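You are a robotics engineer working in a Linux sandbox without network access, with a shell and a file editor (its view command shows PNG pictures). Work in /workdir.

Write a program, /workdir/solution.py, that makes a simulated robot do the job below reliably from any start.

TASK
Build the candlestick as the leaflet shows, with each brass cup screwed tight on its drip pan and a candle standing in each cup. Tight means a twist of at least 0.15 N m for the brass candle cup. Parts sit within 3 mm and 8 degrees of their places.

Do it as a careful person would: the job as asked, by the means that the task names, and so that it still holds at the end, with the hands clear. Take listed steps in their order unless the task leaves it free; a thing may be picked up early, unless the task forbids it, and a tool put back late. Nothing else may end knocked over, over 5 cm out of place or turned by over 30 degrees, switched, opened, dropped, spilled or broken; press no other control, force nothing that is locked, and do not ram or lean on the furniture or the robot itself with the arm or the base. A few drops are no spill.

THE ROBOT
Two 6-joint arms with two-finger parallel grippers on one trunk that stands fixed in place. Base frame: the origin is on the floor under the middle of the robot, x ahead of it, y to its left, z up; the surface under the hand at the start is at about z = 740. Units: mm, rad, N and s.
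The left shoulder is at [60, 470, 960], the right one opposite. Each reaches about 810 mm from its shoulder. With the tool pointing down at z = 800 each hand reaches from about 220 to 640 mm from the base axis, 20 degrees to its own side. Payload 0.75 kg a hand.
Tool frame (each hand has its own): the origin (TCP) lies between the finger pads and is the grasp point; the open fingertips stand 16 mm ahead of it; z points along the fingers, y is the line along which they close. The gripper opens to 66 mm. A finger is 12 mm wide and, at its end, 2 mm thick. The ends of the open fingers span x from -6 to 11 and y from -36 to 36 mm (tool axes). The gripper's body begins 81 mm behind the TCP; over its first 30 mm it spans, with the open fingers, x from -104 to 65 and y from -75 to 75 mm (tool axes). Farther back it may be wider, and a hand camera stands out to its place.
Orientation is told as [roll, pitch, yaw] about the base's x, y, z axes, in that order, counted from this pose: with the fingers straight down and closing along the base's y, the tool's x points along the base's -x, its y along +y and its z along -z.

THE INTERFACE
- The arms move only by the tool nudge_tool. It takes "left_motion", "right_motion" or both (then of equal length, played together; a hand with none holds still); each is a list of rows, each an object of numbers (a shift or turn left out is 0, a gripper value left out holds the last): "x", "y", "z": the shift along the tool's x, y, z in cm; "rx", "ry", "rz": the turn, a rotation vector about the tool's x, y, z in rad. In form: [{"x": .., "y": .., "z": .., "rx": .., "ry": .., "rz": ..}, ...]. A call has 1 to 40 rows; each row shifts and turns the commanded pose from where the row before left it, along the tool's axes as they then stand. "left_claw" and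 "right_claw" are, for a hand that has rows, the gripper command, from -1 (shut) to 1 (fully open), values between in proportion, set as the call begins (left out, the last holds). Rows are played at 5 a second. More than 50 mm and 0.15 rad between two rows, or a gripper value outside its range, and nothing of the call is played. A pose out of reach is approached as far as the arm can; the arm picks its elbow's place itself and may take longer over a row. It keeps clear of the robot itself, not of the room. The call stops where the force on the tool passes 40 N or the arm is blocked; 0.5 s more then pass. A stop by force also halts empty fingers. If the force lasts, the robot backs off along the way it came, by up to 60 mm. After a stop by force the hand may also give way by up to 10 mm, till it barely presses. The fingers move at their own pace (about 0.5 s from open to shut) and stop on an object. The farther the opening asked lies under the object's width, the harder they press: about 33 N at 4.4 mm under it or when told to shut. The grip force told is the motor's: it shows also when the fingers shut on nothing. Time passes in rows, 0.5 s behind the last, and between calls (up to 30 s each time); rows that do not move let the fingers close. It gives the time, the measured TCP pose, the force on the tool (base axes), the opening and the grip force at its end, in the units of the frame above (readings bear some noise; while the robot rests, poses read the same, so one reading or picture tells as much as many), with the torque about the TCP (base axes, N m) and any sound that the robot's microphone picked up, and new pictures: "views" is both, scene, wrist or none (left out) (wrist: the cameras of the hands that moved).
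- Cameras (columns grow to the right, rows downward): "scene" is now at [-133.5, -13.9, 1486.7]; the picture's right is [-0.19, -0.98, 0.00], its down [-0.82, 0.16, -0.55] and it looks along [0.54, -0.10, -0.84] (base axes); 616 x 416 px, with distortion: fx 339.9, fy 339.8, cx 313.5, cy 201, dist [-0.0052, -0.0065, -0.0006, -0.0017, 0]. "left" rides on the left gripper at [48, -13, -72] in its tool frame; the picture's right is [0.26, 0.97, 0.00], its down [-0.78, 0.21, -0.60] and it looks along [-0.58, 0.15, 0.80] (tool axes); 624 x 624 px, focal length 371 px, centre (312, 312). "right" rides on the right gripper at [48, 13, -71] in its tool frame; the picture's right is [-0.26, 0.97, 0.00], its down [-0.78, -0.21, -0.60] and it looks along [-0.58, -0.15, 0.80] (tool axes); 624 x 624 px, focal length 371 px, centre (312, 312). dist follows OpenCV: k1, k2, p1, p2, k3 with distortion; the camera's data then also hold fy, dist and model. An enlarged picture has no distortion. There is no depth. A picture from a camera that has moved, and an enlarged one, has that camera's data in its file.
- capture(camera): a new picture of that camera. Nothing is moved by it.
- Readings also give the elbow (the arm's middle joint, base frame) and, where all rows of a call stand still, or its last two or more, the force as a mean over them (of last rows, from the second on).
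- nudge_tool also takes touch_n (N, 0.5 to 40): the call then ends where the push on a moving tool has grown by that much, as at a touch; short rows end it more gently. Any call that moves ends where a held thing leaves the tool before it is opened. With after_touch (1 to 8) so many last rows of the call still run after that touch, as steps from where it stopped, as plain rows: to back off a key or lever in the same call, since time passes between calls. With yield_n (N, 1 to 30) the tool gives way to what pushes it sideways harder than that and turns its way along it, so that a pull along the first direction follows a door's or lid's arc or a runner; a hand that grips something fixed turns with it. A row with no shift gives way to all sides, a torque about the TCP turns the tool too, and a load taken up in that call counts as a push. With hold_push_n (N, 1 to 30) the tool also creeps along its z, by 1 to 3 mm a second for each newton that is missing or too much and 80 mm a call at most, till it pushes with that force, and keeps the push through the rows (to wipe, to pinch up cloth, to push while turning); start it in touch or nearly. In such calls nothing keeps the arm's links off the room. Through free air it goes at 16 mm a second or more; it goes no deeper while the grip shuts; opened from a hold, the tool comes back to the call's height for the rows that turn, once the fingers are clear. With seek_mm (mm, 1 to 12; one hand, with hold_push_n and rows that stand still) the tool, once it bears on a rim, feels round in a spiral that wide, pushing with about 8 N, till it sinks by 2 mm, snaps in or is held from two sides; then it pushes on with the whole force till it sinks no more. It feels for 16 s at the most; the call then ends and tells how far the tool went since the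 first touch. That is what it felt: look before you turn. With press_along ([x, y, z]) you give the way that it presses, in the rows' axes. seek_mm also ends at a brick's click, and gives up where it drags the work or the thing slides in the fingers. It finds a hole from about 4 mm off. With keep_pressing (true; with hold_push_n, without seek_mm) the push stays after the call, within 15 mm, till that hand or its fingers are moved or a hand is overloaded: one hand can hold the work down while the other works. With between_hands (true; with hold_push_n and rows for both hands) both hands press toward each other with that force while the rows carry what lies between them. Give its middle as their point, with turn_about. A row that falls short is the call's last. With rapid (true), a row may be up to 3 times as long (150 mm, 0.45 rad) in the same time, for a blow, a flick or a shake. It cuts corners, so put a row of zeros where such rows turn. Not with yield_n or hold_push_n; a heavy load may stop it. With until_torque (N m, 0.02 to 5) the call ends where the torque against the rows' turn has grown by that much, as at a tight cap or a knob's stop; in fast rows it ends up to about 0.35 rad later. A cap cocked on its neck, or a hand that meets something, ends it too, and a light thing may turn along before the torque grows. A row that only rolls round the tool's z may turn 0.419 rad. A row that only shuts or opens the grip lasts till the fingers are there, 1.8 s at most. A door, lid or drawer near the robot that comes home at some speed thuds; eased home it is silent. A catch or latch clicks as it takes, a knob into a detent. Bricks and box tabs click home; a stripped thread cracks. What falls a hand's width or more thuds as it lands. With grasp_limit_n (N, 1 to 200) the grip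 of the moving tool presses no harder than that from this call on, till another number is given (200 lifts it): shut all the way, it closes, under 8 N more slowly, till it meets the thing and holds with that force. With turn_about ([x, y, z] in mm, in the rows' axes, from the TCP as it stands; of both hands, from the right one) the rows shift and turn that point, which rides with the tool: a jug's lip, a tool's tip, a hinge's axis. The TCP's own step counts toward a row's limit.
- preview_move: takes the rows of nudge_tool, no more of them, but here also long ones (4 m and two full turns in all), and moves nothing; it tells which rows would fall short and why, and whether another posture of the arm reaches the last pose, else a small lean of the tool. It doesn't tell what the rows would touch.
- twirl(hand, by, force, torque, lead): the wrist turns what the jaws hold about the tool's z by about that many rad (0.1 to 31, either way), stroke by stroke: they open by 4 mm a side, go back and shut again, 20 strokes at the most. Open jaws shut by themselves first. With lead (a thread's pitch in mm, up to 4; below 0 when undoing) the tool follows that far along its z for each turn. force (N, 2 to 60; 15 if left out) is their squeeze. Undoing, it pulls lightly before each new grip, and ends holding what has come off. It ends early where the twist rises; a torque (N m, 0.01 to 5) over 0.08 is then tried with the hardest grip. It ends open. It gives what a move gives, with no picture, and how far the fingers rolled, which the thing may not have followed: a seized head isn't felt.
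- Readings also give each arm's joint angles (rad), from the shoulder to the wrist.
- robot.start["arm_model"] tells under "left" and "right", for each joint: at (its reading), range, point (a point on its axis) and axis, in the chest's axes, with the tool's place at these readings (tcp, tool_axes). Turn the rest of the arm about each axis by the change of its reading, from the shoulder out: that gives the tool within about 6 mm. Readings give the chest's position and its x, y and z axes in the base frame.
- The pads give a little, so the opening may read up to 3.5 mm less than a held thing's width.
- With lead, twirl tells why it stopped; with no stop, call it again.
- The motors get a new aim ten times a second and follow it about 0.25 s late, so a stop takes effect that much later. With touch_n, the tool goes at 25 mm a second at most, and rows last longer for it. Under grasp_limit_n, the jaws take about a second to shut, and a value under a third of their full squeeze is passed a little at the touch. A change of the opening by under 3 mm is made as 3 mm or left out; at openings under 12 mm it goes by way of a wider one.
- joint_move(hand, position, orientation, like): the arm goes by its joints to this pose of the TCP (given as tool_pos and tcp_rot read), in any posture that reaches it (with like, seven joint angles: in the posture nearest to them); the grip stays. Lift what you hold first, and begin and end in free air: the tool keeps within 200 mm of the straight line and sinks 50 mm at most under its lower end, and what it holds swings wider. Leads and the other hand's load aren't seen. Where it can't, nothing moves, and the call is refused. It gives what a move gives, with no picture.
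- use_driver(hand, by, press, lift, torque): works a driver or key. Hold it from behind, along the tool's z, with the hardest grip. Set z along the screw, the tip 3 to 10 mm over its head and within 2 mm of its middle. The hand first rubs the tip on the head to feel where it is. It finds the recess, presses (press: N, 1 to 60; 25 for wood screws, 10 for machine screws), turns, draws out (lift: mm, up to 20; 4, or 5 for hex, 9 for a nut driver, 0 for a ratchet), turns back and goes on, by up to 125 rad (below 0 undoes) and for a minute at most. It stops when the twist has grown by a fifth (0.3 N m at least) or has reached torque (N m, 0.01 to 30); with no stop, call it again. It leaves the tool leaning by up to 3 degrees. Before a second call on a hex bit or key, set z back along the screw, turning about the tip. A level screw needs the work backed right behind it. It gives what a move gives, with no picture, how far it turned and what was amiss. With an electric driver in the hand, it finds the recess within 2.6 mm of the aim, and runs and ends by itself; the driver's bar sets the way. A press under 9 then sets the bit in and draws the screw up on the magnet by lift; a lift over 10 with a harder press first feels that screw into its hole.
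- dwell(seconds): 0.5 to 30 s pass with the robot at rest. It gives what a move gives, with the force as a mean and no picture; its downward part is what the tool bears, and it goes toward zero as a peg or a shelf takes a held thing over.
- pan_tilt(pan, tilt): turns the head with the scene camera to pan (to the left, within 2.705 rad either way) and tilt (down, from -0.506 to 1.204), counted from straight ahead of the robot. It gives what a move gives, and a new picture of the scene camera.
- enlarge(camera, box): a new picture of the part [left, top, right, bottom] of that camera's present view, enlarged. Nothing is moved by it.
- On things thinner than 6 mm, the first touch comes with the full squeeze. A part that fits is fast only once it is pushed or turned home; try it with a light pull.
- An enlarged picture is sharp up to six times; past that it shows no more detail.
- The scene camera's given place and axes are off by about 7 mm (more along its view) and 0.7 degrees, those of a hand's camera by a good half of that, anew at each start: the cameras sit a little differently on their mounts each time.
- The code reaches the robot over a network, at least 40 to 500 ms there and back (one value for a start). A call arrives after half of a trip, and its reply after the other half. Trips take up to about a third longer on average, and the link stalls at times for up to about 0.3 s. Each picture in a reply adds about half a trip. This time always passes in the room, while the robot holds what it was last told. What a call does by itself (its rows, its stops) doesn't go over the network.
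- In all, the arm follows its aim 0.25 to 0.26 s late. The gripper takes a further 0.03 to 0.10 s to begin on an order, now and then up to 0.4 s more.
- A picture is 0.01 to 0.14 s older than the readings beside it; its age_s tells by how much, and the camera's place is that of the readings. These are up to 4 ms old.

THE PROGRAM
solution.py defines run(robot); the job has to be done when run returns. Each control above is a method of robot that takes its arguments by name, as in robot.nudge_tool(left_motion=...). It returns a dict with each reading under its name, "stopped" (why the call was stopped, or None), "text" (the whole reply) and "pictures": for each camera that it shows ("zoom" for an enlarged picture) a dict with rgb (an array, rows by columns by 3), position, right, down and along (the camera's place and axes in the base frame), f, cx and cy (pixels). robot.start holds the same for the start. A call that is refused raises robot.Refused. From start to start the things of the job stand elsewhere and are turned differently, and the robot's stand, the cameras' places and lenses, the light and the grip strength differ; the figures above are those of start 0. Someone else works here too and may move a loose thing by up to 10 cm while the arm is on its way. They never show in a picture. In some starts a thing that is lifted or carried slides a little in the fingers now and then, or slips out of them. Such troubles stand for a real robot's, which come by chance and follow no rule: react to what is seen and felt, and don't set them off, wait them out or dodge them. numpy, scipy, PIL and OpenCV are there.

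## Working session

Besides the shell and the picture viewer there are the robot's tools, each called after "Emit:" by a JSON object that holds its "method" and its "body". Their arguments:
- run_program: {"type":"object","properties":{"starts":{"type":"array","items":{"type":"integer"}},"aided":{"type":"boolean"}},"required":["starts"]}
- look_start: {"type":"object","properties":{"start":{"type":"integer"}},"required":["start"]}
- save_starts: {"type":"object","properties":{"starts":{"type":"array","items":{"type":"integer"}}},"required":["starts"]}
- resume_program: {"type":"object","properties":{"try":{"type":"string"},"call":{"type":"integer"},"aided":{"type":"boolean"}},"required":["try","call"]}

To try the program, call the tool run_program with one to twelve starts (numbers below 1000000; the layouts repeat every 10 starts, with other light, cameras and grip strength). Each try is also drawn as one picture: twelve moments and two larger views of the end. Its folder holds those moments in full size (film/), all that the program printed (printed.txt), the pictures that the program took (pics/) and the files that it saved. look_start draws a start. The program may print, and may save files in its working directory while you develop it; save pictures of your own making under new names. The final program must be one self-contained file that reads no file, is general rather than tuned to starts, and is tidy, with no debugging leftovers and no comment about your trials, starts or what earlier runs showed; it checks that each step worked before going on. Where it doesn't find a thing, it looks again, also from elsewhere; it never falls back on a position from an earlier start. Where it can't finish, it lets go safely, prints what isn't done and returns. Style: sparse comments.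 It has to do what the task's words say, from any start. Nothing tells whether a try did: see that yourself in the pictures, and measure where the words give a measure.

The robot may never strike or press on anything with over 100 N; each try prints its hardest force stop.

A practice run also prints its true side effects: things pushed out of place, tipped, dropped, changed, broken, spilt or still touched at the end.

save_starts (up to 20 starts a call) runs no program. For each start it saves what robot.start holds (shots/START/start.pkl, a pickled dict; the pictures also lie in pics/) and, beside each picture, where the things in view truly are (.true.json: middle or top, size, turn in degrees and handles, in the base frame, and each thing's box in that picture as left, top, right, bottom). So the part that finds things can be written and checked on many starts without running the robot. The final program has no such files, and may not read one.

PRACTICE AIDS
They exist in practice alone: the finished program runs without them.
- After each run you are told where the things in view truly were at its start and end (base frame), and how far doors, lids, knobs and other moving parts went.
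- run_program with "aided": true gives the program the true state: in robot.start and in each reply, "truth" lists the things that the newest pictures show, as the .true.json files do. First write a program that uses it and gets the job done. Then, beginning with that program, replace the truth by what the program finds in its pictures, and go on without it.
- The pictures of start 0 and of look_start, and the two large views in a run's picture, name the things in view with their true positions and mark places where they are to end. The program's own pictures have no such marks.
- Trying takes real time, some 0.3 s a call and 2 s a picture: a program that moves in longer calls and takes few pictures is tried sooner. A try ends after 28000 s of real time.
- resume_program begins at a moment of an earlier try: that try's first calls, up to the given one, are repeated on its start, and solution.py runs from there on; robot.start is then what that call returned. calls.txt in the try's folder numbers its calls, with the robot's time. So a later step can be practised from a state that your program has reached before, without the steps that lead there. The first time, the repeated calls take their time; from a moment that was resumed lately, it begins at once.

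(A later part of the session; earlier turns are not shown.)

Emit:
{"method": "run_program", "body": {"starts": [400,401,402,403,404,405,406,407,408,409,410,411], "aided": true}}

```text
start 400: the program ran to its end; ended at 495 s after 134 calls; force stops 0; side effects: none; picture: runs/041_start400/film.png
truly, at the start (base frame, mm): candlestick foot middle [556.0, -27.0, 819.0], turned -9.0 degrees; iron ball middle [675.0, -402.0, 760.0], turned 21.0 degrees; long candle arm middle [310.0, -45.0, 769.0], turned -90.0 degrees; brass spacer middle [622.0, -161.0, 757.0], turned -176.0 degrees; short candle arm middle [377.0, 124.0, 767.0], turned 175.0 degrees; drip pan middle [345.0, 299.0, 745.0], turned 69.0 degrees; beeswax candle middle [377.0, -75.0, 779.0], turned -37.0 degrees; drip pan middle [626.0, 253.0, 745.0], turned -19.0 degrees; beeswax candle middle [344.0, -312.0, 779.0], turned 104.0 degrees; drip pan middle [529.0, 264.0, 745.0], turned 25.0 degrees; beeswax candle middle [526.0, -342.0, 779.0], turned -162.0 degrees; drip pan middle [387.0, 200.0, 745.0], turned 64.0 degrees; beeswax candle middle [481.0, -221.0, 779.0], turned -45.0 degrees; drip pan middle [534.0, 181.0, 745.0], turned -3.0 degrees; beeswax candle middle [517.0, -134.0, 779.0], turned -18.0 degrees; brass candle cup middle [404.0, 29.0, 753.0], turned -19.0 degrees
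truly, at the end (base frame, mm): candlestick foot middle [556.0, -27.0, 819.0], turned -9.0 degrees; iron ball middle [675.0, -402.0, 760.0], turned 21.0 degrees; long candle arm middle [310.0, -45.0, 769.0], turned -90.0 degrees; brass spacer middle [622.0, -161.0, 757.0], turned -176.0 degrees; short candle arm middle [418.0, 167.0, 773.0], turned 142.0 degrees; drip pan middle [324.0, 271.0, 745.0], turned 133.0 degrees; beeswax candle middle [377.0, -75.0, 779.0], turned -37.0 degrees; drip pan middle [626.0, 253.0, 745.0], turned -19.0 degrees; beeswax candle middle [344.0, -312.0, 779.0], turned 104.0 degrees; drip pan middle [529.0, 264.0, 745.0], turned 25.0 degrees; beeswax candle middle [526.0, -342.0, 779.0], turned -162.0 degrees; drip pan middle [386.0, 202.0, 746.0], turned 62.0 degrees; beeswax candle middle [481.0, -221.0, 779.0], turned -45.0 degrees; drip pan middle [534.0, 181.0, 745.0], turned -3.0 degrees; beeswax candle middle [517.0, -134.0, 779.0], turned -18.0 degrees; brass candle cup middle [404.0, 29.0, 753.0], turned -19.0 degrees
calls 134 cpu 260 undone 19

start 401: the program ran to its end; ended at 365 s after 127 calls; force stops 0; side effects: none; picture: runs/041_start401/film.png
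truly, at the start (base frame, mm): candlestick foot middle [536.0, 152.0, 819.0], turned -73.0 degrees; iron ball middle [517.0, -20.0, 760.0], turned -104.0 degrees; long candle arm middle [378.0, 114.0, 769.0], turned 67.0 degrees; brass spacer middle [383.0, -95.0, 757.0], turned -159.0 degrees; short candle arm middle [726.0, 365.0, 767.0], turned 28.0 degrees; drip pan middle [351.0, 441.0, 745.0], turned -80.0 degrees; beeswax candle middle [529.0, -264.0, 779.0], turned -38.0 degrees; drip pan middle [316.0, 334.0, 745.0], turned -96.0 degrees; beeswax candle middle [319.0, -43.0, 779.0], turned -9.0 degrees; drip pan middle [471.0, 309.0, 745.0], turned 38.0 degrees; beeswax candle middle [431.0, -118.0, 779.0], turned 130.0 degrees; drip pan middle [556.0, 310.0, 745.0], turned -179.0 degrees; beeswax candle middle [480.0, -201.0, 779.0], turned 49.0 degrees; drip pan middle [663.0, 510.0, 745.0], turned -159.0 degrees; beeswax candle middle [468.0, -243.0, 779.0], turned 13.0 degrees; brass candle cup middle [286.0, -161.0, 753.0], turned 62.0 degrees
truly, at the end (base frame, mm): candlestick foot middle [536.0, 152.0, 819.0], turned -73.0 degrees; iron ball middle [316.0, 229.0, 760.0], turned 19.0 degrees; long candle arm middle [378.0, 114.0, 769.0], turned 67.0 degrees; brass spacer middle [383.0, -95.0, 757.0], turned -159.0 degrees; short candle arm middle [726.0, 365.0, 767.0], turned 28.0 degrees; drip pan middle [351.0, 441.0, 745.0], turned -80.0 degrees; beeswax candle middle [529.0, -264.0, 779.0], turned -38.0 degrees; drip pan middle [316.0, 334.0, 745.0], turned -96.0 degrees; beeswax candle middle [319.0, -43.0, 779.0], turned -9.0 degrees; drip pan middle [472.0, 307.0, 745.0], turned 38.0 degrees; beeswax candle middle [431.0, -118.0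, 779.0], turned 130.0 degrees; beeswax candle middle [480.0, -201.0, 779.0], turned 49.0 degrees; drip pan middle [663.0, 510.0, 745.0], turned -159.0 degrees; beeswax candle middle [468.0, -243.0, 779.0], turned 13.0 degrees; brass candle cup middle [286.0, -161.0, 753.0], turned 62.0 degrees; brass candle cup middle [523.0, -155.0, 753.0], turned 88.0 degrees
calls 127 cpu 105 undone 19

start 402: the program ran to its end; ended at 312 s after 171 calls; force stops 0; side effects: none; picture: runs/041_start402/film.png
truly, at the start (base frame, mm): candlestick foot middle [489.0, 87.0, 819.0], turned -93.0 degrees; iron ball middle [459.0, -17.0, 760.0], turned 1.0 degrees; long candle arm middle [328.0, -79.0, 769.0], turned -103.0 degrees; brass spacer middle [529.0, -233.0, 757.0], turned 167.0 degrees; short candle arm middle [690.0, 440.0, 767.0], turned 49.0 degrees; drip pan middle [339.0, 240.0, 745.0], turned 174.0 degrees; beeswax candle middle [644.0, -240.0, 779.0], turned 122.0 degrees; drip pan middle [413.0, 327.0, 745.0], turned -3.0 degrees; beeswax candle middle [597.0, 74.0, 779.0], turned 114.0 degrees; drip pan middle [325.0, 326.0, 745.0], turned 4.0 degrees; beeswax candle middle [601.0, 23.0, 779.0], turned -144.0 degrees; drip pan middle [375.0, 128.0, 745.0], turned -178.0 degrees; beeswax candle middle [509.0, -70.0, 779.0], turned -98.0 degrees; drip pan middle [555.0, 253.0, 745.0], turned -71.0 degrees; beeswax candle middle [484.0, -284.0, 779.0], turned -148.0 degrees; brass candle cup middle [522.0, -149.0, 753.0], turned -126.0 degrees
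truly, at the end (base frame, mm): candlestick foot middle [489.0, 87.0, 819.0], turned -93.0 degrees; iron ball middle [459.0, -17.0, 760.0], turned 1.0 degrees; long candle arm middle [328.0, -79.0, 769.0], turned -103.0 degrees; brass spacer middle [529.0, -233.0, 757.0], turned 167.0 degrees; short candle arm middle [690.0, 440.0, 767.0], turned 49.0 degrees; drip pan middle [339.0, 240.0, 745.0], turned 174.0 degrees; beeswax candle middle [644.0, -240.0, 779.0], turned 122.0 degrees; drip pan middle [413.0, 327.0, 745.0], turned -3.0 degrees; beeswax candle middle [597.0, 74.0, 779.0], turned 114.0 degrees; drip pan middle [529.0, 362.0, 745.0], turned 18.0 degrees; beeswax candle middle [601.0, 23.0, 779.0], turned -144.0 degrees; drip pan middle [375.0, 128.0, 745.0], turned -178.0 degrees; beeswax candle middle [509.0, -70.0, 779.0], turned -98.0 degrees; drip pan middle [555.0, 253.0, 745.0], turned -71.0 degrees; beeswax candle middle [484.0, -284.0, 779.0], turned -148.0 degrees; brass candle cup middle [522.0, -149.0, 753.0], turned -126.0 degrees
calls 171 cpu 59 undone 19

start 403: the program ran to its end; ended at 529 s after 267 calls; force stops 0; side effects: none; picture: runs/041_start403/film.png
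truly, at the start (base frame, mm): candlestick foot middle [556.0, -15.0, 819.0], turned -78.0 degrees; iron ball middle [733.0, -261.0, 760.0], turned -75.0 degrees; long candle arm middle [374.0, -46.0, 769.0], turned -120.0 degrees; brass spacer middle [706.0, -192.0, 757.0], turned -45.0 degrees; short candle arm middle [671.0, 298.0, 767.0], turned -63.0 degrees; drip pan middle [439.0, 322.0, 745.0], turned 0.0 degrees; beeswax candle middle [515.0, -213.0, 779.0], turned 179.0 degrees; drip pan middle [563.0, 179.0, 745.0], turned -101.0 degrees; beeswax candle middle [395.0, -310.0, 779.0], turned -133.0 degrees; drip pan middle [366.0, 149.0, 745.0], turned 158.0 degrees; beeswax candle middle [696.0, -86.0, 779.0], turned -50.0 degrees; drip pan middle [471.0, 135.0, 745.0], turned -168.0 degrees; beeswax candle middle [480.0, -372.0, 779.0], turned -12.0 degrees; drip pan middle [552.0, 310.0, 745.0], turned -112.0 degrees; beeswax candle middle [567.0, -325.0, 779.0], turned -45.0 degrees; brass candle cup middle [454.0, -264.0, 753.0], turned -176.0 degrees
truly, at the end (base frame, mm): candlestick foot middle [556.0, -15.0, 819.0], turned -78.0 degrees; iron ball middle [556.0, -14.0, 782.0], turned -79.0 degrees; long candle arm middle [399.0, -72.0, 769.0], turned -45.0 degrees; brass spacer middle [706.0, -192.0, 757.0], turned -45.0 degrees; short candle arm middle [383.0, 67.0, 767.0], turned -45.0 degrees; drip pan middle [439.0, 322.0, 745.0], turned 0.0 degrees; beeswax candle middle [515.0, -213.0, 779.0], turned 179.0 degrees; drip pan middle [529.0, 210.0, 745.0], turned -52.0 degrees; beeswax candle middle [395.0, -310.0, 779.0], turned -134.0 degrees; drip pan middle [441.0, 163.0, 751.0], turned 159.0 degrees; beeswax candle middle [696.0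, -86.0, 779.0], turned -50.0 degrees; drip pan middle [474.0, 132.0, 745.0], turned -165.0 degrees; beeswax candle middle [480.0, -372.0, 779.0], turned -12.0 degrees; drip pan middle [552.0, 310.0, 745.0], turned -112.0 degrees; beeswax candle middle [567.0, -325.0, 779.0], turned -45.0 degrees; brass candle cup middle [454.0, -264.0, 753.0], turned -176.0 degrees
calls 267 cpu 67 undone 18

start 404: the program ran to its end; ended at 348 s after 154 calls; force stops 0; side effects: none; picture: runs/041_start404/film.png
truly, at the start (base frame, mm): candlestick foot middle [487.0, -15.0, 819.0], turned -88.0 degrees; iron ball middle [376.0, -31.0, 760.0], turned 141.0 degrees; long candle arm middle [307.0, -26.0, 769.0], turned -88.0 degrees; brass spacer middle [467.0, -115.0, 757.0], turned 50.0 degrees; short candle arm middle [628.0, 161.0, 767.0], turned 72.0 degrees; drip pan middle [608.0, 335.0, 745.0], turned 48.0 degrees; beeswax candle middle [501.0, 83.0, 779.0], turned -56.0 degrees; drip pan middle [537.0, 190.0, 745.0], turned -22.0 degrees; beeswax candle middle [714.0, -303.0, 779.0], turned 37.0 degrees; drip pan middle [512.0, 287.0, 745.0], turned -112.0 degrees; beeswax candle middle [600.0, -63.0, 779.0], turned 21.0 degrees; drip pan middle [289.0, 168.0, 745.0], turned -140.0 degrees; beeswax candle middle [390.0, -296.0, 779.0], turned 152.0 degrees; drip pan middle [381.0, 300.0, 745.0], turned -38.0 degrees; beeswax candle middle [287.0, -277.0, 779.0], turned -40.0 degrees; brass candle cup middle [373.0, 117.0, 753.0], turned -45.0 degrees
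truly, at the end (base frame, mm): candlestick foot middle [487.0, -15.0, 819.0], turned -88.0 degrees; iron ball middle [376.0, -31.0, 760.0], turned 141.0 degrees; long candle arm middle [307.0, -26.0, 769.0], turned -88.0 degrees; brass spacer middle [467.0, -115.0, 757.0], turned 50.0 degrees; short candle arm middle [628.0, 161.0, 767.0], turned 72.0 degrees; beeswax candle middle [501.0, 83.0, 779.0], turned -56.0 degrees; drip pan middle [537.0, 190.0, 745.0], turned -22.0 degrees; beeswax candle middle [714.0, -303.0, 779.0], turned 37.0 degrees; beeswax candle middle [600.0, -63.0, 779.0], turned 21.0 degrees; drip pan middle [289.0, 168.0, 745.0], turned -140.0 degrees; beeswax candle middle [390.0, -296.0, 779.0], turned 152.0 degrees; drip pan middle [398.0, 237.0, 745.0], turned -144.0 degrees; beeswax candle middle [287.0, -277.0, 779.0], turned -40.0 degrees; brass candle cup middle [309.0, 290.0, 757.0], turned -168.0 degrees; brass candle cup middle [540.0, -140.0, 753.0], turned -56.0 degrees; brass candle cup middle [402.0, -124.0, 753.0], turned -143.0 degrees
calls 154 cpu 53 undone 19

start 405: the program ran to its end; ended at 354 s after 159 calls; force stops 0; side effects: none; picture: runs/041_start405/film.png
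truly, at the start (base frame, mm): candlestick foot middle [571.0, 80.0, 819.0], turned -103.0 degrees; iron ball middle [509.0, -205.0, 760.0], turned 97.0 degrees; long candle arm middle [305.0, 47.0, 769.0], turned 93.0 degrees; brass spacer middle [691.0, -145.0, 757.0], turned 103.0 degrees; short candle arm middle [611.0, 401.0, 767.0], turned 105.0 degrees; drip pan middle [508.0, 395.0, 745.0], turned 28.0 degrees; beeswax candle middle [453.0, 0.0, 779.0], turned 68.0 degrees; drip pan middle [305.0, 238.0, 745.0], turned 166.0 degrees; beeswax candle middle [367.0, 78.0, 779.0], turned -141.0 degrees; drip pan middle [613.0, 221.0, 745.0], turned -58.0 degrees; beeswax candle middle [469.0, -58.0, 779.0], turned -73.0 degrees; drip pan middle [513.0, 260.0, 745.0], turned 162.0 degrees; beeswax candle middle [535.0, -27.0, 779.0], turned 71.0 degrees; drip pan middle [395.0, 241.0, 745.0], turned 123.0 degrees; beeswax candle middle [428.0, -250.0, 779.0], turned 94.0 degrees; brass candle cup middle [305.0, -269.0, 753.0], turned 89.0 degrees
truly, at the end (base frame, mm): candlestick foot middle [501.0, 122.0, 819.0], turned -107.0 degrees; iron ball middle [385.0, -69.0, 760.0], turned 30.0 degrees; long candle arm middle [305.0, 47.0, 769.0], turned 93.0 degrees; brass spacer middle [691.0, -145.0, 757.0], turned 103.0 degrees; short candle arm middle [343.0, 364.0, 767.0], turned 158.0 degrees; drip pan middle [508.0, 395.0, 745.0], turned 28.0 degrees; beeswax candle middle [453.0, 0.0, 779.0], turned 68.0 degrees; drip pan middle [305.0, 238.0, 745.0], turned 166.0 degrees; beeswax candle middle [367.0, 78.0, 779.0], turned -141.0 degrees; drip pan middle [613.0, 221.0, 745.0], turned -58.0 degrees; beeswax candle middle [469.0, -58.0, 779.0], turned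 -73.0 degrees; drip pan middle [513.0, 272.0, 745.0], turned 31.0 degrees; beeswax candle middle [535.0, -27.0, 779.0], turned 71.0 degrees; drip pan middle [395.0, 241.0, 745.0], turned 123.0 degrees; beeswax candle middle [428.0, -250.0, 779.0], turned 94.0 degrees; brass candle cup middle [305.0, -269.0, 753.0], turned 89.0 degrees
calls 159 cpu 57 undone 19

start 406: the program ran to its end; ended at 744 s after 423 calls; force stops 3, the hardest at 40 N; side effects: none; picture: runs/041_start406/film.png
truly, at the start (base frame, mm): candlestick foot middle [513.0, 58.0, 819.0], turned -8.0 degrees; iron ball middle [389.0, -83.0, 760.0], turned -83.0 degrees; long candle arm middle [344.0, 153.0, 769.0], turned -89.0 degrees; brass spacer middle [284.0, -216.0, 757.0], turned -99.0 degrees; short candle arm middle [569.0, 195.0, 767.0], turned -161.0 degrees; drip pan middle [556.0, 456.0, 745.0], turned -173.0 degrees; beeswax candle middle [421.0, 253.0, 779.0], turned -108.0 degrees; drip pan middle [557.0, 330.0, 745.0], turned 64.0 degrees; beeswax candle middle [517.0, -75.0, 779.0], turned -142.0 degrees; drip pan middle [292.0, 337.0, 745.0], turned -94.0 degrees; beeswax candle middle [653.0, -142.0, 779.0], turned -84.0 degrees; drip pan middle [650.0, 330.0, 745.0], turned -106.0 degrees; beeswax candle middle [713.0, -191.0, 779.0], turned 12.0 degrees; drip pan middle [458.0, 333.0, 745.0], turned -131.0 degrees; beeswax candle middle [293.0, -166.0, 779.0], turned -11.0 degrees; brass candle cup middle [398.0, 102.0, 753.0], turned 169.0 degrees
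truly, at the end (base frame, mm): candlestick foot middle [514.0, 57.0, 819.0], turned -7.0 degrees; iron ball middle [514.0, 57.0, 782.0], turned -96.0 degrees; long candle arm middle [514.0, 58.0, 800.0], turned -97.0 degrees; brass spacer middle [514.0, 58.0, 835.0], turned -98.0 degrees; short candle arm middle [514.0, 58.0, 857.0], turned 172.0 degrees; drip pan middle [556.0, 456.0, 745.0], turned -173.0 degrees; beeswax candle middle [421.0, 253.0, 779.0], turned -108.0 degrees; drip pan middle [557.0, 330.0, 745.0], turned 64.0 degrees; beeswax candle middle [502.0, -141.0, 750.0], turned -149.0 degrees; drip pan middle [315.0, 340.0, 745.0], turned 38.0 degrees; beeswax candle middle [653.0, -142.0, 779.0], turned -84.0 degrees; drip pan middle [650.0, 330.0, 745.0], turned -106.0 degrees; beeswax candle middle [713.0, -191.0, 779.0], turned 12.0 degrees; drip pan middle [460.0, 321.0, 745.0], turned -132.0 degrees; beeswax candle middle [293.0, -166.0, 779.0], turned -11.0 degrees; brass candle cup middle [398.0, 102.0, 753.0], turned 169.0 degrees
calls 423 cpu 58 undone 15

start 407: the program ran to its end; ended at 646 s after 370 calls; force stops 0; side effects: none; picture: runs/041_start407/film.png
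truly, at the start (base frame, mm): candlestick foot middle [549.0, 200.0, 819.0], turned 4.0 degrees; iron ball middle [514.0, -133.0, 760.0], turned 132.0 degrees; long candle arm middle [309.0, 81.0, 769.0], turned -90.0 degrees; brass spacer middle [444.0, -131.0, 757.0], turned 49.0 degrees; short candle arm middle [762.0, 381.0, 767.0], turned -31.0 degrees; drip pan middle [258.0, 475.0, 745.0], turned -65.0 degrees; beeswax candle middle [504.0, 54.0, 779.0], turned -68.0 degrees; drip pan middle [382.0, 340.0, 745.0], turned 176.0 degrees; beeswax candle middle [462.0, -190.0, 779.0], turned 175.0 degrees; drip pan middle [427.0, 243.0, 745.0], turned 69.0 degrees; beeswax candle middle [423.0, -30.0, 779.0], turned -16.0 degrees; drip pan middle [409.0, 149.0, 745.0], turned -166.0 degrees; beeswax candle middle [629.0, 65.0, 779.0], turned -11.0 degrees; drip pan middle [575.0, 318.0, 745.0], turned -112.0 degrees; beeswax candle middle [573.0, 83.0, 779.0], turned -117.0 degrees; brass candle cup middle [469.0, -21.0, 753.0], turned 0.0 degrees
truly, at the end (base frame, mm): iron ball middle [549.0, 201.0, 782.0], turned -174.0 degrees; long candle arm middle [549.0, 201.0, 800.0], turned 5.0 degrees; brass spacer middle [549.0, 200.0, 835.0], turned -176.0 degrees; short candle arm middle [549.0, 200.0, 857.0], turned -85.0 degrees; drip pan middle [322.0, 59.0, 745.0], turned -15.0 degrees; beeswax candle middle [504.0, 54.0, 779.0], turned -68.0 degrees; drip pan middle [667.0, 212.0, 821.0], turned 90.0 degrees; beeswax candle middle [462.0, -190.0, 779.0], turned 175.0 degrees; drip pan middle [433.0, 190.0, 821.0], turned 167.0 degrees; beeswax candle middle [423.0, -30.0, 779.0], turned -16.0 degrees; drip pan middle [409.0, 149.0, 745.0], turned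 -166.0 degrees; beeswax candle middle [629.0, 65.0, 779.0], turned -11.0 degrees; beeswax candle middle [573.0, 83.0, 779.0], turned -117.0 degrees; brass candle cup middle [469.0, -21.0, 753.0], turned 0.0 degrees; brass candle cup middle [318.0, -213.0, 753.0], turned 45.0 degrees; brass candle cup middle [449.0, 41.0, 753.0], turned 178.0 degrees
calls 370 cpu 47 undone 13

start 408: the program ran to its end; ended at 654 s after 371 calls; force stops 0; side effects: none; picture: runs/041_start408/film.png
truly, at the start (base frame, mm): candlestick foot middle [487.0, -88.0, 819.0], turned -91.0 degrees; iron ball middle [664.0, -411.0, 760.0], turned 66.0 degrees; long candle arm middle [297.0, -78.0, 769.0], turned -88.0 degrees; brass spacer middle [317.0, -453.0, 757.0], turned 73.0 degrees; short candle arm middle [600.0, 87.0, 767.0], turned 68.0 degrees; drip pan middle [406.0, 156.0, 745.0], turned 59.0 degrees; beeswax candle middle [294.0, -341.0, 779.0], turned -58.0 degrees; drip pan middle [305.0, 163.0, 745.0], turned 26.0 degrees; beeswax candle middle [617.0, -88.0, 779.0], turned 167.0 degrees; drip pan middle [413.0, 242.0, 745.0], turned -92.0 degrees; beeswax candle middle [404.0, -249.0, 779.0], turned -34.0 degrees; drip pan middle [410.0, 29.0, 745.0], turned -18.0 degrees; beeswax candle middle [440.0, -205.0, 779.0], turned -86.0 degrees; drip pan middle [489.0, 173.0, 745.0], turned 76.0 degrees; beeswax candle middle [443.0, -321.0, 779.0], turned -99.0 degrees; brass candle cup middle [363.0, -136.0, 753.0], turned 75.0 degrees
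truly, at the end (base frame, mm): candlestick foot middle [487.0, -87.0, 819.0], turned -91.0 degrees; iron ball middle [487.0, -87.0, 782.0], turned 90.0 degrees; long candle arm middle [487.0, -87.0, 800.0], turned -179.0 degrees; brass spacer middle [487.0, -88.0, 835.0], turned -1.0 degrees; short candle arm middle [487.0, -88.0, 857.0], turned -91.0 degrees; drip pan middle [406.0, 156.0, 745.0], turned 59.0 degrees; beeswax candle middle [294.0, -341.0, 779.0], turned -58.0 degrees; drip pan middle [306.0, 56.0, 745.0], turned 85.0 degrees; beeswax candle middle [585.0, 0.0, 750.0], turned 120.0 degrees; drip pan middle [488.0, -6.0, 867.0], turned 119.0 degrees; beeswax candle middle [404.0, -249.0, 779.0], turned -34.0 degrees; drip pan middle [605.0, -86.0, 821.0], turned 59.0 degrees; beeswax candle middle [440.0, -205.0, 779.0], turned -86.0 degrees; drip pan middle [370.0, -89.0, 821.0], turned 16.0 degrees; beeswax candle middle [443.0, -321.0, 779.0], turned -99.0 degrees; brass candle cup middle [363.0, -136.0, 753.0], turned 75.0 degrees
calls 371 cpu 46 undone 12

start 409: the program ran to its end; ended at 317 s after 162 calls; force stops 0; side effects: none; picture: runs/041_start409/film.png
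truly, at the start (base frame, mm): candlestick foot middle [481.0, -106.0, 819.0], turned -93.0 degrees; iron ball middle [606.0, -159.0, 760.0], turned 160.0 degrees; long candle arm middle [269.0, -146.0, 769.0], turned -90.0 degrees; brass spacer middle [469.0, -278.0, 757.0], turned 170.0 degrees; short candle arm middle [690.0, 244.0, 767.0], turned -106.0 degrees; drip pan middle [413.0, 43.0, 745.0], turned 8.0 degrees; beeswax candle middle [631.0, 25.0, 779.0], turned -37.0 degrees; drip pan middle [308.0, 240.0, 745.0], turned 17.0 degrees; beeswax candle middle [283.0, -451.0, 779.0], turned -32.0 degrees; drip pan middle [536.0, 11.0, 745.0], turned -94.0 degrees; beeswax candle middle [672.0, -472.0, 779.0], turned -22.0 degrees; drip pan middle [471.0, 190.0, 745.0], turned 69.0 degrees; beeswax candle middle [655.0, -343.0, 779.0], turned 175.0 degrees; drip pan middle [570.0, 164.0, 745.0], turned 13.0 degrees; beeswax candle middle [516.0, -359.0, 779.0], turned 78.0 degrees; brass candle cup middle [348.0, -104.0, 753.0], turned -71.0 degrees
truly, at the end (base frame, mm): candlestick foot middle [481.0, -106.0, 819.0], turned -93.0 degrees; iron ball middle [606.0, -159.0, 760.0], turned 160.0 degrees; long candle arm middle [269.0, -146.0, 769.0], turned -90.0 degrees; brass spacer middle [470.0, -277.0, 757.0], turned 170.0 degrees; short candle arm middle [690.0, 244.0, 767.0], turned -106.0 degrees; drip pan middle [382.0, 61.0, 745.0], turned -22.0 degrees; beeswax candle middle [631.0, 25.0, 779.0], turned -37.0 degrees; drip pan middle [303.0, 165.0, 745.0], turned 83.0 degrees; beeswax candle middle [283.0, -451.0, 779.0], turned -32.0 degrees; drip pan middle [536.0, 11.0, 745.0], turned -94.0 degrees; beeswax candle middle [672.0, -472.0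, 779.0], turned -22.0 degrees; drip pan middle [471.0, 190.0, 745.0], turned 69.0 degrees; beeswax candle middle [655.0, -343.0, 779.0], turned 175.0 degrees; drip pan middle [570.0, 164.0, 745.0], turned 13.0 degrees; beeswax candle middle [516.0, -359.0, 779.0], turned 78.0 degrees; brass candle cup middle [347.0, -102.0, 753.0], turned -71.0 degrees
calls 162 cpu 41 undone 19

start 410: the program ran to its end; ended at 320 s after 139 calls; force stops 0; side effects: none; picture: runs/041_start410/film.png
truly, at the start (base frame, mm): candlestick foot middle [556.0, -28.0, 819.0], turned -9.0 degrees; iron ball middle [675.0, -402.0, 760.0], turned 21.0 degrees; long candle arm middle [310.0, -45.0, 769.0], turned -90.0 degrees; brass spacer middle [622.0, -162.0, 757.0], turned -176.0 degrees; short candle arm middle [377.0, 124.0, 767.0], turned 175.0 degrees; drip pan middle [345.0, 299.0, 745.0], turned 69.0 degrees; beeswax candle middle [377.0, -75.0, 779.0], turned -37.0 degrees; drip pan middle [626.0, 253.0, 745.0], turned -19.0 degrees; beeswax candle middle [344.0, -313.0, 779.0], turned 104.0 degrees; drip pan middle [529.0, 264.0, 745.0], turned 25.0 degrees; beeswax candle middle [526.0, -342.0, 779.0], turned -162.0 degrees; drip pan middle [387.0, 200.0, 745.0], turned 64.0 degrees; beeswax candle middle [481.0, -221.0, 779.0], turned -45.0 degrees; drip pan middle [534.0, 181.0, 745.0], turned -3.0 degrees; beeswax candle middle [517.0, -134.0, 779.0], turned -18.0 degrees; brass candle cup middle [404.0, 29.0, 753.0], turned -19.0 degrees
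truly, at the end (base frame, mm): candlestick foot middle [556.0, -28.0, 819.0], turned -9.0 degrees; iron ball middle [675.0, -402.0, 760.0], turned 21.0 degrees; long candle arm middle [310.0, -45.0, 769.0], turned -90.0 degrees; brass spacer middle [622.0, -162.0, 757.0], turned -176.0 degrees; short candle arm middle [377.0, 124.0, 767.0], turned 175.0 degrees; drip pan middle [308.0, 249.0, 745.0], turned 103.0 degrees; beeswax candle middle [465.0, 199.0, 750.0], turned 0.0 degrees; drip pan middle [626.0, 253.0, 745.0], turned -19.0 degrees; beeswax candle middle [344.0, -313.0, 779.0], turned 104.0 degrees; drip pan middle [529.0, 264.0, 745.0], turned 25.0 degrees; beeswax candle middle [526.0, -342.0, 779.0], turned -162.0 degrees; drip pan middle [391.0, 195.0, 745.0], turned 64.0 degrees; beeswax candle middle [481.0, -221.0, 779.0], turned -45.0 degrees; drip pan middle [534.0, 181.0, 745.0], turned -3.0 degrees; beeswax candle middle [517.0, -134.0, 779.0], turned -18.0 degrees; brass candle cup middle [404.0, 29.0, 753.0], turned -19.0 degrees
calls 139 cpu 39 undone 19

start 411: the program ran to its end; ended at 395 s after 150 calls; force stops 0; side effects: none; picture: runs/041_start411/film.png
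truly, at the start (base frame, mm): candlestick foot middle [536.0, 152.0, 819.0], turned -73.0 degrees; iron ball middle [517.0, -20.0, 760.0], turned -104.0 degrees; long candle arm middle [378.0, 114.0, 769.0], turned 67.0 degrees; brass spacer middle [383.0, -95.0, 757.0], turned -159.0 degrees; short candle arm middle [726.0, 365.0, 767.0], turned 28.0 degrees; drip pan middle [351.0, 441.0, 745.0], turned -80.0 degrees; beeswax candle middle [529.0, -264.0, 779.0], turned -38.0 degrees; drip pan middle [316.0, 334.0, 745.0], turned -96.0 degrees; beeswax candle middle [319.0, -43.0, 779.0], turned -9.0 degrees; drip pan middle [471.0, 309.0, 745.0], turned 38.0 degrees; beeswax candle middle [431.0, -118.0, 779.0], turned 130.0 degrees; drip pan middle [556.0, 310.0, 745.0], turned -179.0 degrees; beeswax candle middle [480.0, -201.0, 779.0], turned 49.0 degrees; drip pan middle [663.0, 510.0, 745.0], turned -159.0 degrees; beeswax candle middle [468.0, -243.0, 779.0], turned 13.0 degrees; brass candle cup middle [286.0, -161.0, 753.0], turned 62.0 degrees
truly, at the end (base frame, mm): candlestick foot middle [536.0, 152.0, 819.0], turned -73.0 degrees; iron ball middle [517.0, -20.0, 760.0], turned -104.0 degrees; long candle arm middle [378.0, 114.0, 769.0], turned 67.0 degrees; brass spacer middle [563.0, 434.0, 757.0], turned -166.0 degrees; short candle arm middle [726.0, 365.0, 767.0], turned 28.0 degrees; drip pan middle [351.0, 441.0, 745.0], turned -80.0 degrees; beeswax candle middle [529.0, -264.0, 779.0], turned -38.0 degrees; drip pan middle [311.0, 291.0, 745.0], turned 15.0 degrees; beeswax candle middle [319.0, -43.0, 779.0], turned -9.0 degrees; drip pan middle [471.0, 309.0, 745.0], turned 38.0 degrees; beeswax candle middle [431.0, -118.0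, 779.0], turned 130.0 degrees; drip pan middle [556.0, 310.0, 745.0], turned -179.0 degrees; beeswax candle middle [480.0, -201.0, 779.0], turned 49.0 degrees; drip pan middle [663.0, 510.0, 745.0], turned -159.0 degrees; beeswax candle middle [468.0, -243.0, 779.0], turned 13.0 degrees; brass candle cup middle [286.0, -161.0, 753.0], turned 62.0 degrees
calls 150 cpu 47 undone 19
```

```bash
cd /workdir; for s in 400 401 402 403 404 405 406 407 408 409 410 411; do echo "== $s"; grep -E "INJECT|Trying|Stopping|PROPPED|FLAT|RECOVERED|TIME|Traceback|Error|adopt_propped: unknown \[\]|PICK" runs/041_start$s/log.txt | sed -e 's/array//g' -e 's/ q \[.*//' | cut -c1-200 | head -19; done; echo; grep -v "\[\]" tn1.txt tn2.txt; cat tn1.txt tn2.txt | wc -l
```

```text
== 400
[22 60] PICK left pan rest 0 [350.2 296.6 745.4] open 66 tilt 10
[33 83] INJECT pan on pan 28 [424.1 195.  768.9] [392.5 198.2 745.4]
[36 88] INJECTED [('short candle arm', [377.0, 124.0, 767.0], 0), ('drip pan', [422.0, 197.0, 753.0], 21), ('drip pan', [387.0, 200.0, 745.0], 0)]
[36 88] Trying again: the pan slipped out of the fingers
[66 170]   adopt_propped: unknown []
[66 170] PROPPED [('pan', ([428.8, 195.5, 750.4]), ([ 3. , -0.6,  9.5]))]
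[66 170] PICK left pan rest 0 [428.8 195.5 750.4] open 62 tilt 12
[97 213] RECOVERED pan
[97 213] PICK left short arm rest 0 [382.8 122.6 767.4] open 42.8 tilt 0
[107 228] INJECT short arm on pan 50 [427.1 162.8 788.6] [392.8 198.4 745.4]
[110 233] INJECTED [('short candle arm', [418.0, 167.0, 773.0], 10), ('drip pan', [386.0, 202.0, 746.0], 0)]
[110 233] Trying again: the short arm slipped out of the fingers
[134 495] TIME
== 401
[22 59] PICK left ball rest 0 [514.9 -21.5 760. ] open 58 tilt 36
[38 92] INJECT ball on pan 5 [471.3 303.  774.5] [468.7 307.5 745.4]
[41 98] INJECTED [('iron ball', [472.0, 305.0, 763.0], 0), ('drip pan', [472.0, 307.0, 745.0], 0), ('drip pan', [556.0, 310.0, 745.0], 0)]
[41 98] Trying again: the ball slipped out of the fingers
[72 208]   adopt_propped: unknown []
[72 208] PROPPED [('ball', ([471.1, 303.6, 760. ]), ([ 3.1,  9.1, -2.6]))]
[72 208] PICK left ball rest 1 [471.1 303.6 760. ] open 58 tilt 50
[74 214] PROPPED [('ball', ([468.5, 305.8, 762.9]), ([ 3.5,  9.3, -0.7]))]
[74 214] PICK left ball rest 1 [468.5 305.8 762.9] open 58 tilt 50
[75 221] Trying again: the ball is not where it was.
[105 331]   adopt_propped: unknown []
[105 331] PROPPED [('ball', ([465.6, 305.3, 767.4]), ([ 9.1, -2.8, -3.2]))]
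[105 331] PICK left ball rest 1 [465.6 305.3 767.4] open 50 tilt 8
[127 365] RECOVERED ball
== 402
[22 60] PICK left pan rest 0 [324.2 327.3 745.4] open 66 tilt 0
[32 80] INJECT pan on cup 24 [441.6 214.2 778.8] [459.  197.3 753.4]
[35 85] INJECTED [('drip pan', [434.0, 229.0, 745.0], 0)]
[35 85] Trying again: the pan slipped out of the fingers
[42 88] FLAT [433.6 229.7 745.4]
[42 88] PICK left pan rest 0 [433.6 229.7 745.4] open 62 tilt 6
[72 134] RECOVERED pan
[72 134] PICK left cup rest 1 [464.4 198.6 753.3] open 43.5 tilt 0
[80 150] INJECT cup on pan 20 [355.5 128.7 768.6] [374.9 129.5 745.3]
[83 154] INJECTED [('drip pan', [375.0, 128.0, 745.0], 0)]
[83 154] Trying again: the cup slipped out of the fingers
[96 186] FLAT [ 840.4 -452.1  753.3]
[97 192] Trying again: no way is found to go on.
[104 195] FLAT [ 840.3 -452.2  753.3]
[104 195] Trying again: no way is found to go on.
[110 195] FLAT [ 840.2 -452.1  753.3]
[110 195] Trying again: no way is found to go on.
[116 195] FLAT [ 840.1 -452.1  753.3]
[116 195] Trying again: no way is found to go on.
== 403
[22 58] PICK right candle rest 0 [ 391.8 -305.2  779.5] open 37.8 tilt 0
[29 69] INJECT no place candle
[36 79] RECOVERED candle
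[36 79] PICK left pan rest 0 [362.6 153.  745.4] open 66 tilt 0
[46 96] INJECT pan on pan 40 [436.9 167.7 767.5] [467.4 138.8 745.4]
[49 101] INJECTED [('drip pan', [439.0, 165.0, 751.0], 16), ('drip pan', [471.0, 135.0, 745.0], 0)]
[49 101] Trying again: the pan slipped out of the fingers
[62 126] FLAT [433.1 171.6 745.4]
[62 126] PICK left pan rest 2 [433.1 171.6 745.4] open 66 tilt 50
[64 136] Trying again: the pan is not where it was.
[76 161] FLAT [433.  172.5 745.4]
[76 161] PICK left pan rest 2 [433.  172.5 745.4] open 66 tilt 44
[88 191] Trying again: something lies where the pan was to go.
[98 208] RECOVERED pan
[98 208] PICK left short arm rest 0 [666.3 301.4 767.4] open 42.8 tilt 28
[108 230] INJECT short arm on pan 50 [523.8 216.6 790.2] [558.8 182.6 745.4]
[111 234] INJECTED [('short candle arm', [534.0, 214.0, 769.0], 1), ('drip pan', [572.0, 174.0, 745.0], 0)]
[111 234] Trying again: the short arm slipped out of the fingers
[141 323]   adopt_propped: unknown []
== 404
[22 60] PICK left pan rest 0 [381.1 297.2 745.4] open 66 tilt 0
[32 80] INJECT pan on pan 16 [495.4 287.  767.7] [511.4 285.3 745.4]
[35 85] INJECTED [('drip pan', [512.0, 287.0, 745.0], 0), ('drip pan', [496.0, 290.0, 756.0], 0)]
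[35 85] Trying again: the pan slipped out of the fingers
[67 169]   adopt_propped: unknown []
[67 169] PROPPED [('pan', ([496.1, 288.7, 754.6]), ([ 0.1, -1.3,  9.9]))]
[67 169] PICK left pan rest 0 [496.1 288.7 754.6] open 62 tilt 10
[91 205] RECOVERED pan
[91 205] PICK left cup rest 1 [371.1 115.5 753.3] open 43.5 tilt 0
[101 224] INJECT cup on pan 2 [508.8 284.  768.7] [510.9 285.5 745.5]
[104 229] INJECTED [('drip pan', [512.0, 289.0, 745.0], 0), ('brass candle cup', [512.0, 288.0, 757.0], 80)]
[104 229] Trying again: the cup slipped out of the fingers
[135 315]   adopt_propped: unknown []
[135 315] PROPPED [('cup', ([510.5, 285.6, 757.3]), ([-3.4, -9.1,  2.3]))]
[135 315] PICK left cup rest 1 [510.5 285.6 757.3] open 43.5 tilt 33
[154 348] RECOVERED cup
== 405
[22 60] PICK left short arm rest 0 [612.  397.  767.5] open 42.8 tilt 0
[32 83] INJECT short arm on pan 50 [478.1 293.3 789.4] [512.3 257.5 745.4]
[35 88] INJECTED [('short candle arm', [483.0, 292.0, 769.0], 1), ('drip pan', [518.0, 249.0, 745.0], 0)]
[35 88] Trying again: the short arm slipped out of the fingers
[65 184]   adopt_propped: unknown []
[65 184] PROPPED [('pan', ([520.2, 245.1, 739.9]), ([-0.7,  0.7,  9.9]))]
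[65 184] PICK right ball rest 0 [ 507.3 -207.5  760. ] open 58 tilt 0
[88 221] PROPPED [('pan', ([519.7, 245. , 739.9]), ([-0.7,  0.7,  9.9]))]
[88 221] PICK left ball rest 0 [382.9 -67.1 760. ] open 58 tilt 28
[97 242] Trying again: the candlestick is not where it was.
[117 268] PROPPED [('pan', ([516.8, 246.5, 744.1]), ([-0.7,  0.3, 10. ]))]
[117 268] PICK left short arm rest 0 [481.4 289.6 767.7] open 42.8 tilt 1
[137 314] RECOVERED short arm
[137 314] PROPPED [('pan', ([516.4, 246.5, 745.3]), ([-0.3,  0.2, 10. ]))]
[137 314] PICK left pan rest 0 [516.4 246.5 745.3] open 62 tilt 2
== 406
[22 54] PICK left pan rest 0 [286.4 339.5 745.4] open 66 tilt 10
[31 72] Trying again: the left hand was stopped: stopped in row 6 (left hand): the held thing left the tool; the commanded pose is now the measured one
[32 74] Trying again: the pan slipped out of the fingers.
[39 77] FLAT [297.4 328.9 745.4]
[39 77] PICK left pan rest 0 [297.4 328.9 745.4] open 66 tilt 0
[56 109] RECOVERED pan
[56 109] PICK right spacer rest 0 [ 279.5 -213.3  757. ] open 42 tilt 20
[64 124] INJECT no place spacer
[76 139] RECOVERED spacer
[76 139] PICK left pan rest 0 [308.3 378.7 745.4] open 66 tilt 0
[85 157] INJECT pan on pan 40 [525.6 431.7 767. ] [550.6 459.1 745.4]
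[88 162] INJECTED [('drip pan', [556.0, 456.0, 745.0], 0), ('drip pan', [531.0, 426.0, 752.0], 18)]
[88 162] Trying again: the pan slipped out of the fingers
[133 301]   adopt_propped: unknown []
[133 301] PROPPED [('pan', ([535.5, 432.5, 740.8]), ([-1.3, -2. ,  9.7]))]
[133 301] PICK left ball rest 0 [385.2 -80.1 760. ] open 58 tilt 20
[175 361] PROPPED [('pan', ([535.5, 432.5, 740.8]), ([-1.3, -2. ,  9.7]))]
[175 361] PICK left long arm rest 0 [339.5 155.6 768.5] open 42.8 tilt 20
[209 408] PROPPED [('pan', ([535.5, 432.5, 740.7]), ([-1.3, -2. ,  9.7]))]
== 407
[22 60] PICK right cup rest 1 [ 322.1 -181.8  753.3] open 43.5 tilt 0
[28 71] INJECT no place cup
[34 82] RECOVERED cup
[34 82] PICK left pan rest 0 [261.  471.7 745.4] open 66 tilt 10
[46 103] INJECT pan on pan 28 [387.7 143.  766.2] [412.8 145.5 745.4]
[49 108] INJECTED [('drip pan', [372.0, 145.0, 753.0], 20), ('drip pan', [409.0, 149.0, 745.0], 0)]
[49 108] Trying again: the pan slipped out of the fingers
[80 188]   adopt_propped: unknown []
[80 188] PROPPED [('pan', ([379.3, 139.1, 742.6]), ([-1.2, -1.4,  9.8]))]
[80 188] PICK right ball rest 0 [ 517.7 -135.   760. ] open 58 tilt 10
[96 218] PROPPED [('pan', ([379.2, 139.3, 742.6]), ([-1.2, -1.4,  9.8]))]
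[96 218] PICK left ball rest 0 [377.8  36.9 760. ] open 58 tilt 10
[130 269] PROPPED [('pan', ([379.1, 139.3, 742.6]), ([-1.2, -1.4,  9.8]))]
[130 269] PICK left long arm rest 0 [312.9  78.7 768.4] open 42.8 tilt 10
[164 319] PROPPED [('pan', ([379.2, 139.1, 742.5]), ([-1.2, -1.4,  9.8]))]
[164 319] PICK right spacer rest 0 [ 447.5 -132.8  756.9] open 42 tilt 0
[184 351] PROPPED [('pan', ([379.2, 139.2, 742.5]), ([-1.2, -1.4,  9.8]))]
[184 351] PICK left spacer rest 0 [323.1  37.3 757. ] open 42 tilt 0
[221 411] PROPPED [('pan', ([379.1, 139.2, 742.5]), ([-1.2, -1.4,  9.8]))]
== 408
[22 62] PICK left pan rest 0 [306.3 161.4 745.4] open 66 tilt 0
[33 83] INJECT pan on pan 40 [367.5 154.3 766.1] [408.4 153.1 745.3]
[36 88] INJECTED [('drip pan', [406.0, 156.0, 745.0], 0), ('drip pan', [364.0, 156.0, 752.0], 17)]
[36 88] Trying again: the pan slipped out of the fingers
[66 168]   adopt_propped: unknown []
[66 168] PROPPED [('pan', ([368.7, 151.7, 741.2]), ([-3. ,  1.6,  9.4]))]
[66 168] PICK right ball rest 0 [ 663.9 -414.1  760. ] open 58 tilt 20
[105 227] PROPPED [('pan', ([368.6, 151.7, 741.2]), ([-3. ,  1.6,  9.4]))]
[105 227] PICK right long arm rest 0 [298.  -79.9 768.5] open 42.8 tilt 10
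[136 274] PROPPED [('pan', ([368.5, 151.7, 741.2]), ([-3. ,  1.6,  9.4]))]
[136 274] PICK right spacer rest 0 [ 316.6 -454.4  757. ] open 42 tilt 10
[176 334] PROPPED [('pan', ([368.5, 151.7, 741.2]), ([-3. ,  1.6,  9.4]))]
[176 334] PICK left short arm rest 0 [601.6  84.4 767.5] open 42.8 tilt 20
[202 380] PROPPED [('pan', ([368.3, 151.4, 741.1]), ([-3. ,  1.6,  9.4]))]
[202 380] PICK right short arm rest 0 [314.1 -21.3 767.5] open 42.8 tilt 10
[243 448] PROPPED [('pan', ([368.1, 151.4, 741.1]), ([-3. ,  1.6,  9.4]))]
[243 448] PICK right pan rest 0 [410.4  27.  745.4] open 66 tilt 28
[288 518] PROPPED [('pan', ([368.1, 151.3, 741. ]), ([-3. ,  1.6,  9.4]))]
[288 518] PICK left pan rest 0 [490.2 170.4 745.4] open 66 tilt 20
== 409
[22 58] PICK right cup rest 1 [ 456.7 -434.4  753.3] open 43.5 tilt 15
[23 65] PICK right cup rest 1 [ 366.3 -468.3  753.4] open 43.5 tilt 15
[24 68] PICK right cup rest 1 [ 363.5 -471.5  756.3] open 43.5 tilt 5
[31 77] INJECT no place cup
[37 85] RECOVERED cup
[37 85] PICK right pan rest 0 [414.5  41.8 745.4] open 66 tilt 20
[46 102] INJECT pan on cup 24 [ 348.6 -131.3  777. ] [ 348.8 -105.3  753.3]
[49 107] INJECTED [('long candle arm', [269.0, -146.0, 769.0], 0), ('drip pan', [348.0, -147.0, 745.0], 0), ('brass candle cup', [347.0, -102.0, 753.0], 90)]
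[49 107] Trying again: the pan slipped out of the fingers
[56 111] FLAT [ 348.6 -148.7  745.4]
[56 111] PICK right pan rest 0 [ 348.6 -148.7  745.4] open 62 tilt 18
[78 146] RECOVERED pan
[78 146] PICK right spacer rest 0 [ 470.6 -278.9  757. ] open 42 tilt 0
[85 158] INJECT no place spacer
[95 171] RECOVERED spacer
[95 171] PICK left pan rest 0 [310.3 238.6 745.4] open 66 tilt 0
[105 190] INJECT pan on pan 16 [371.9  71.5 767.9] [384.7  60.  745.4]
[108 196] INJECTED [('drip pan', [382.0, 62.0, 745.0], 0), ('drip pan', [370.0, 73.0, 756.0], 0)]
[108 196] Trying again: the pan slipped out of the fingers
== 410
[22 63] PICK left pan rest 0 [388.6 199.3 745.4] open 66 tilt 0
[31 84] INJECT no place pan
[41 99] RECOVERED pan
[41 99] PICK left candle rest 0 [380.2 -75.  779.4] open 37.8 tilt 20
[51 120] INJECT candle on pan 29 [420.4 195.4 795.3] [392.7 194.9 745.4]
[54 125] INJECTED [('short candle arm', [377.0, 124.0, 767.0], 0), ('beeswax candle', [464.0, 187.0, 750.0], 90), ('drip pan', [391.0, 195.0, 745.0], 0)]
[54 125] Trying again: the candle slipped out of the fingers
[61 132] FLAT [465.9 187.1 750.4]
[61 132] PICK left candle rest 1 [465.9 187.1 750.4] open 29.8 tilt 6
[78 173] RECOVERED candle
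[78 173] PICK left pan rest 0 [347.6 297.9 745.4] open 66 tilt 10
[87 190] INJECT pan on pan 28 [397.  221.5 766.6] [394.1 195.  745.4]
[90 195] INJECTED [('drip pan', [396.0, 231.0, 753.0], 20), ('beeswax candle', [465.0, 199.0, 750.0], 90), ('drip pan', [391.0, 195.0, 745.0], 0)]
[90 195] Trying again: the pan slipped out of the fingers
[121 286]   adopt_propped: unknown []
[121 286] PROPPED [('pan', ([402.9, 230.8, 746.4]), ([1.4, 3.4, 9.3]))]
[121 286] PICK left pan rest 0 [402.9 230.8 746.4] open 66 tilt 12
[139 319] RECOVERED pan
== 411
[22 64] PICK left spacer rest 0 [380.3 -96.3 757. ] open 42 tilt 20
[31 93] INJECT spacer on pan 6 [472.1 307.3 774.2] [467.7 308.1 745.4]
[34 99] INJECTED [('brass spacer', [476.0, 308.0, 760.0], 0), ('drip pan', [471.0, 309.0, 745.0], 0), ('drip pan', [556.0, 310.0, 745.0], 0)]
[34 99] Trying again: the spacer slipped out of the fingers
[64 195]   adopt_propped: unknown []
[64 195] PROPPED [('spacer', ([473.7, 306.7, 758.6]), ([ 0. , -0.1, 10. ]))]
[64 195] PICK left spacer rest 0 [473.7 306.7 758.6] open 35 tilt 0
[90 241] RECOVERED spacer
[90 241] PICK left pan rest 0 [312.2 334.  745.4] open 66 tilt 0
[98 258] INJECT pan on pan 16 [466.7 292.9 767.4] [467.9 308.2 745.4]
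[101 265] INJECTED [('drip pan', [469.0, 293.0, 756.0], 0), ('drip pan', [471.0, 309.0, 745.0], 0), ('drip pan', [556.0, 310.0, 745.0], 0)]
[101 265] Trying again: the pan slipped out of the fingers
[131 356]   adopt_propped: unknown []
[131 356] PROPPED [('pan', ([466.6, 292.6, 755.3]), ([-0.6,  1.2,  9.9]))]
[131 356] PICK left pan rest 0 [466.6 292.6 755.3] open 66 tilt 8
[150 395] RECOVERED pan

tn1.txt:037_start52/k41.pkl 934 26s [('candle', 1.0, array([574., -65., 755.]))]
tn1.txt:037_start52/k191.pkl 900 150s [('candle', 1.0, array([ 561., -126.,  758.]))]
tn2.txt:037_start53/k45.pkl 913 29s [('spacer', 0.72, array([492., 378., 769.]))]
34
```

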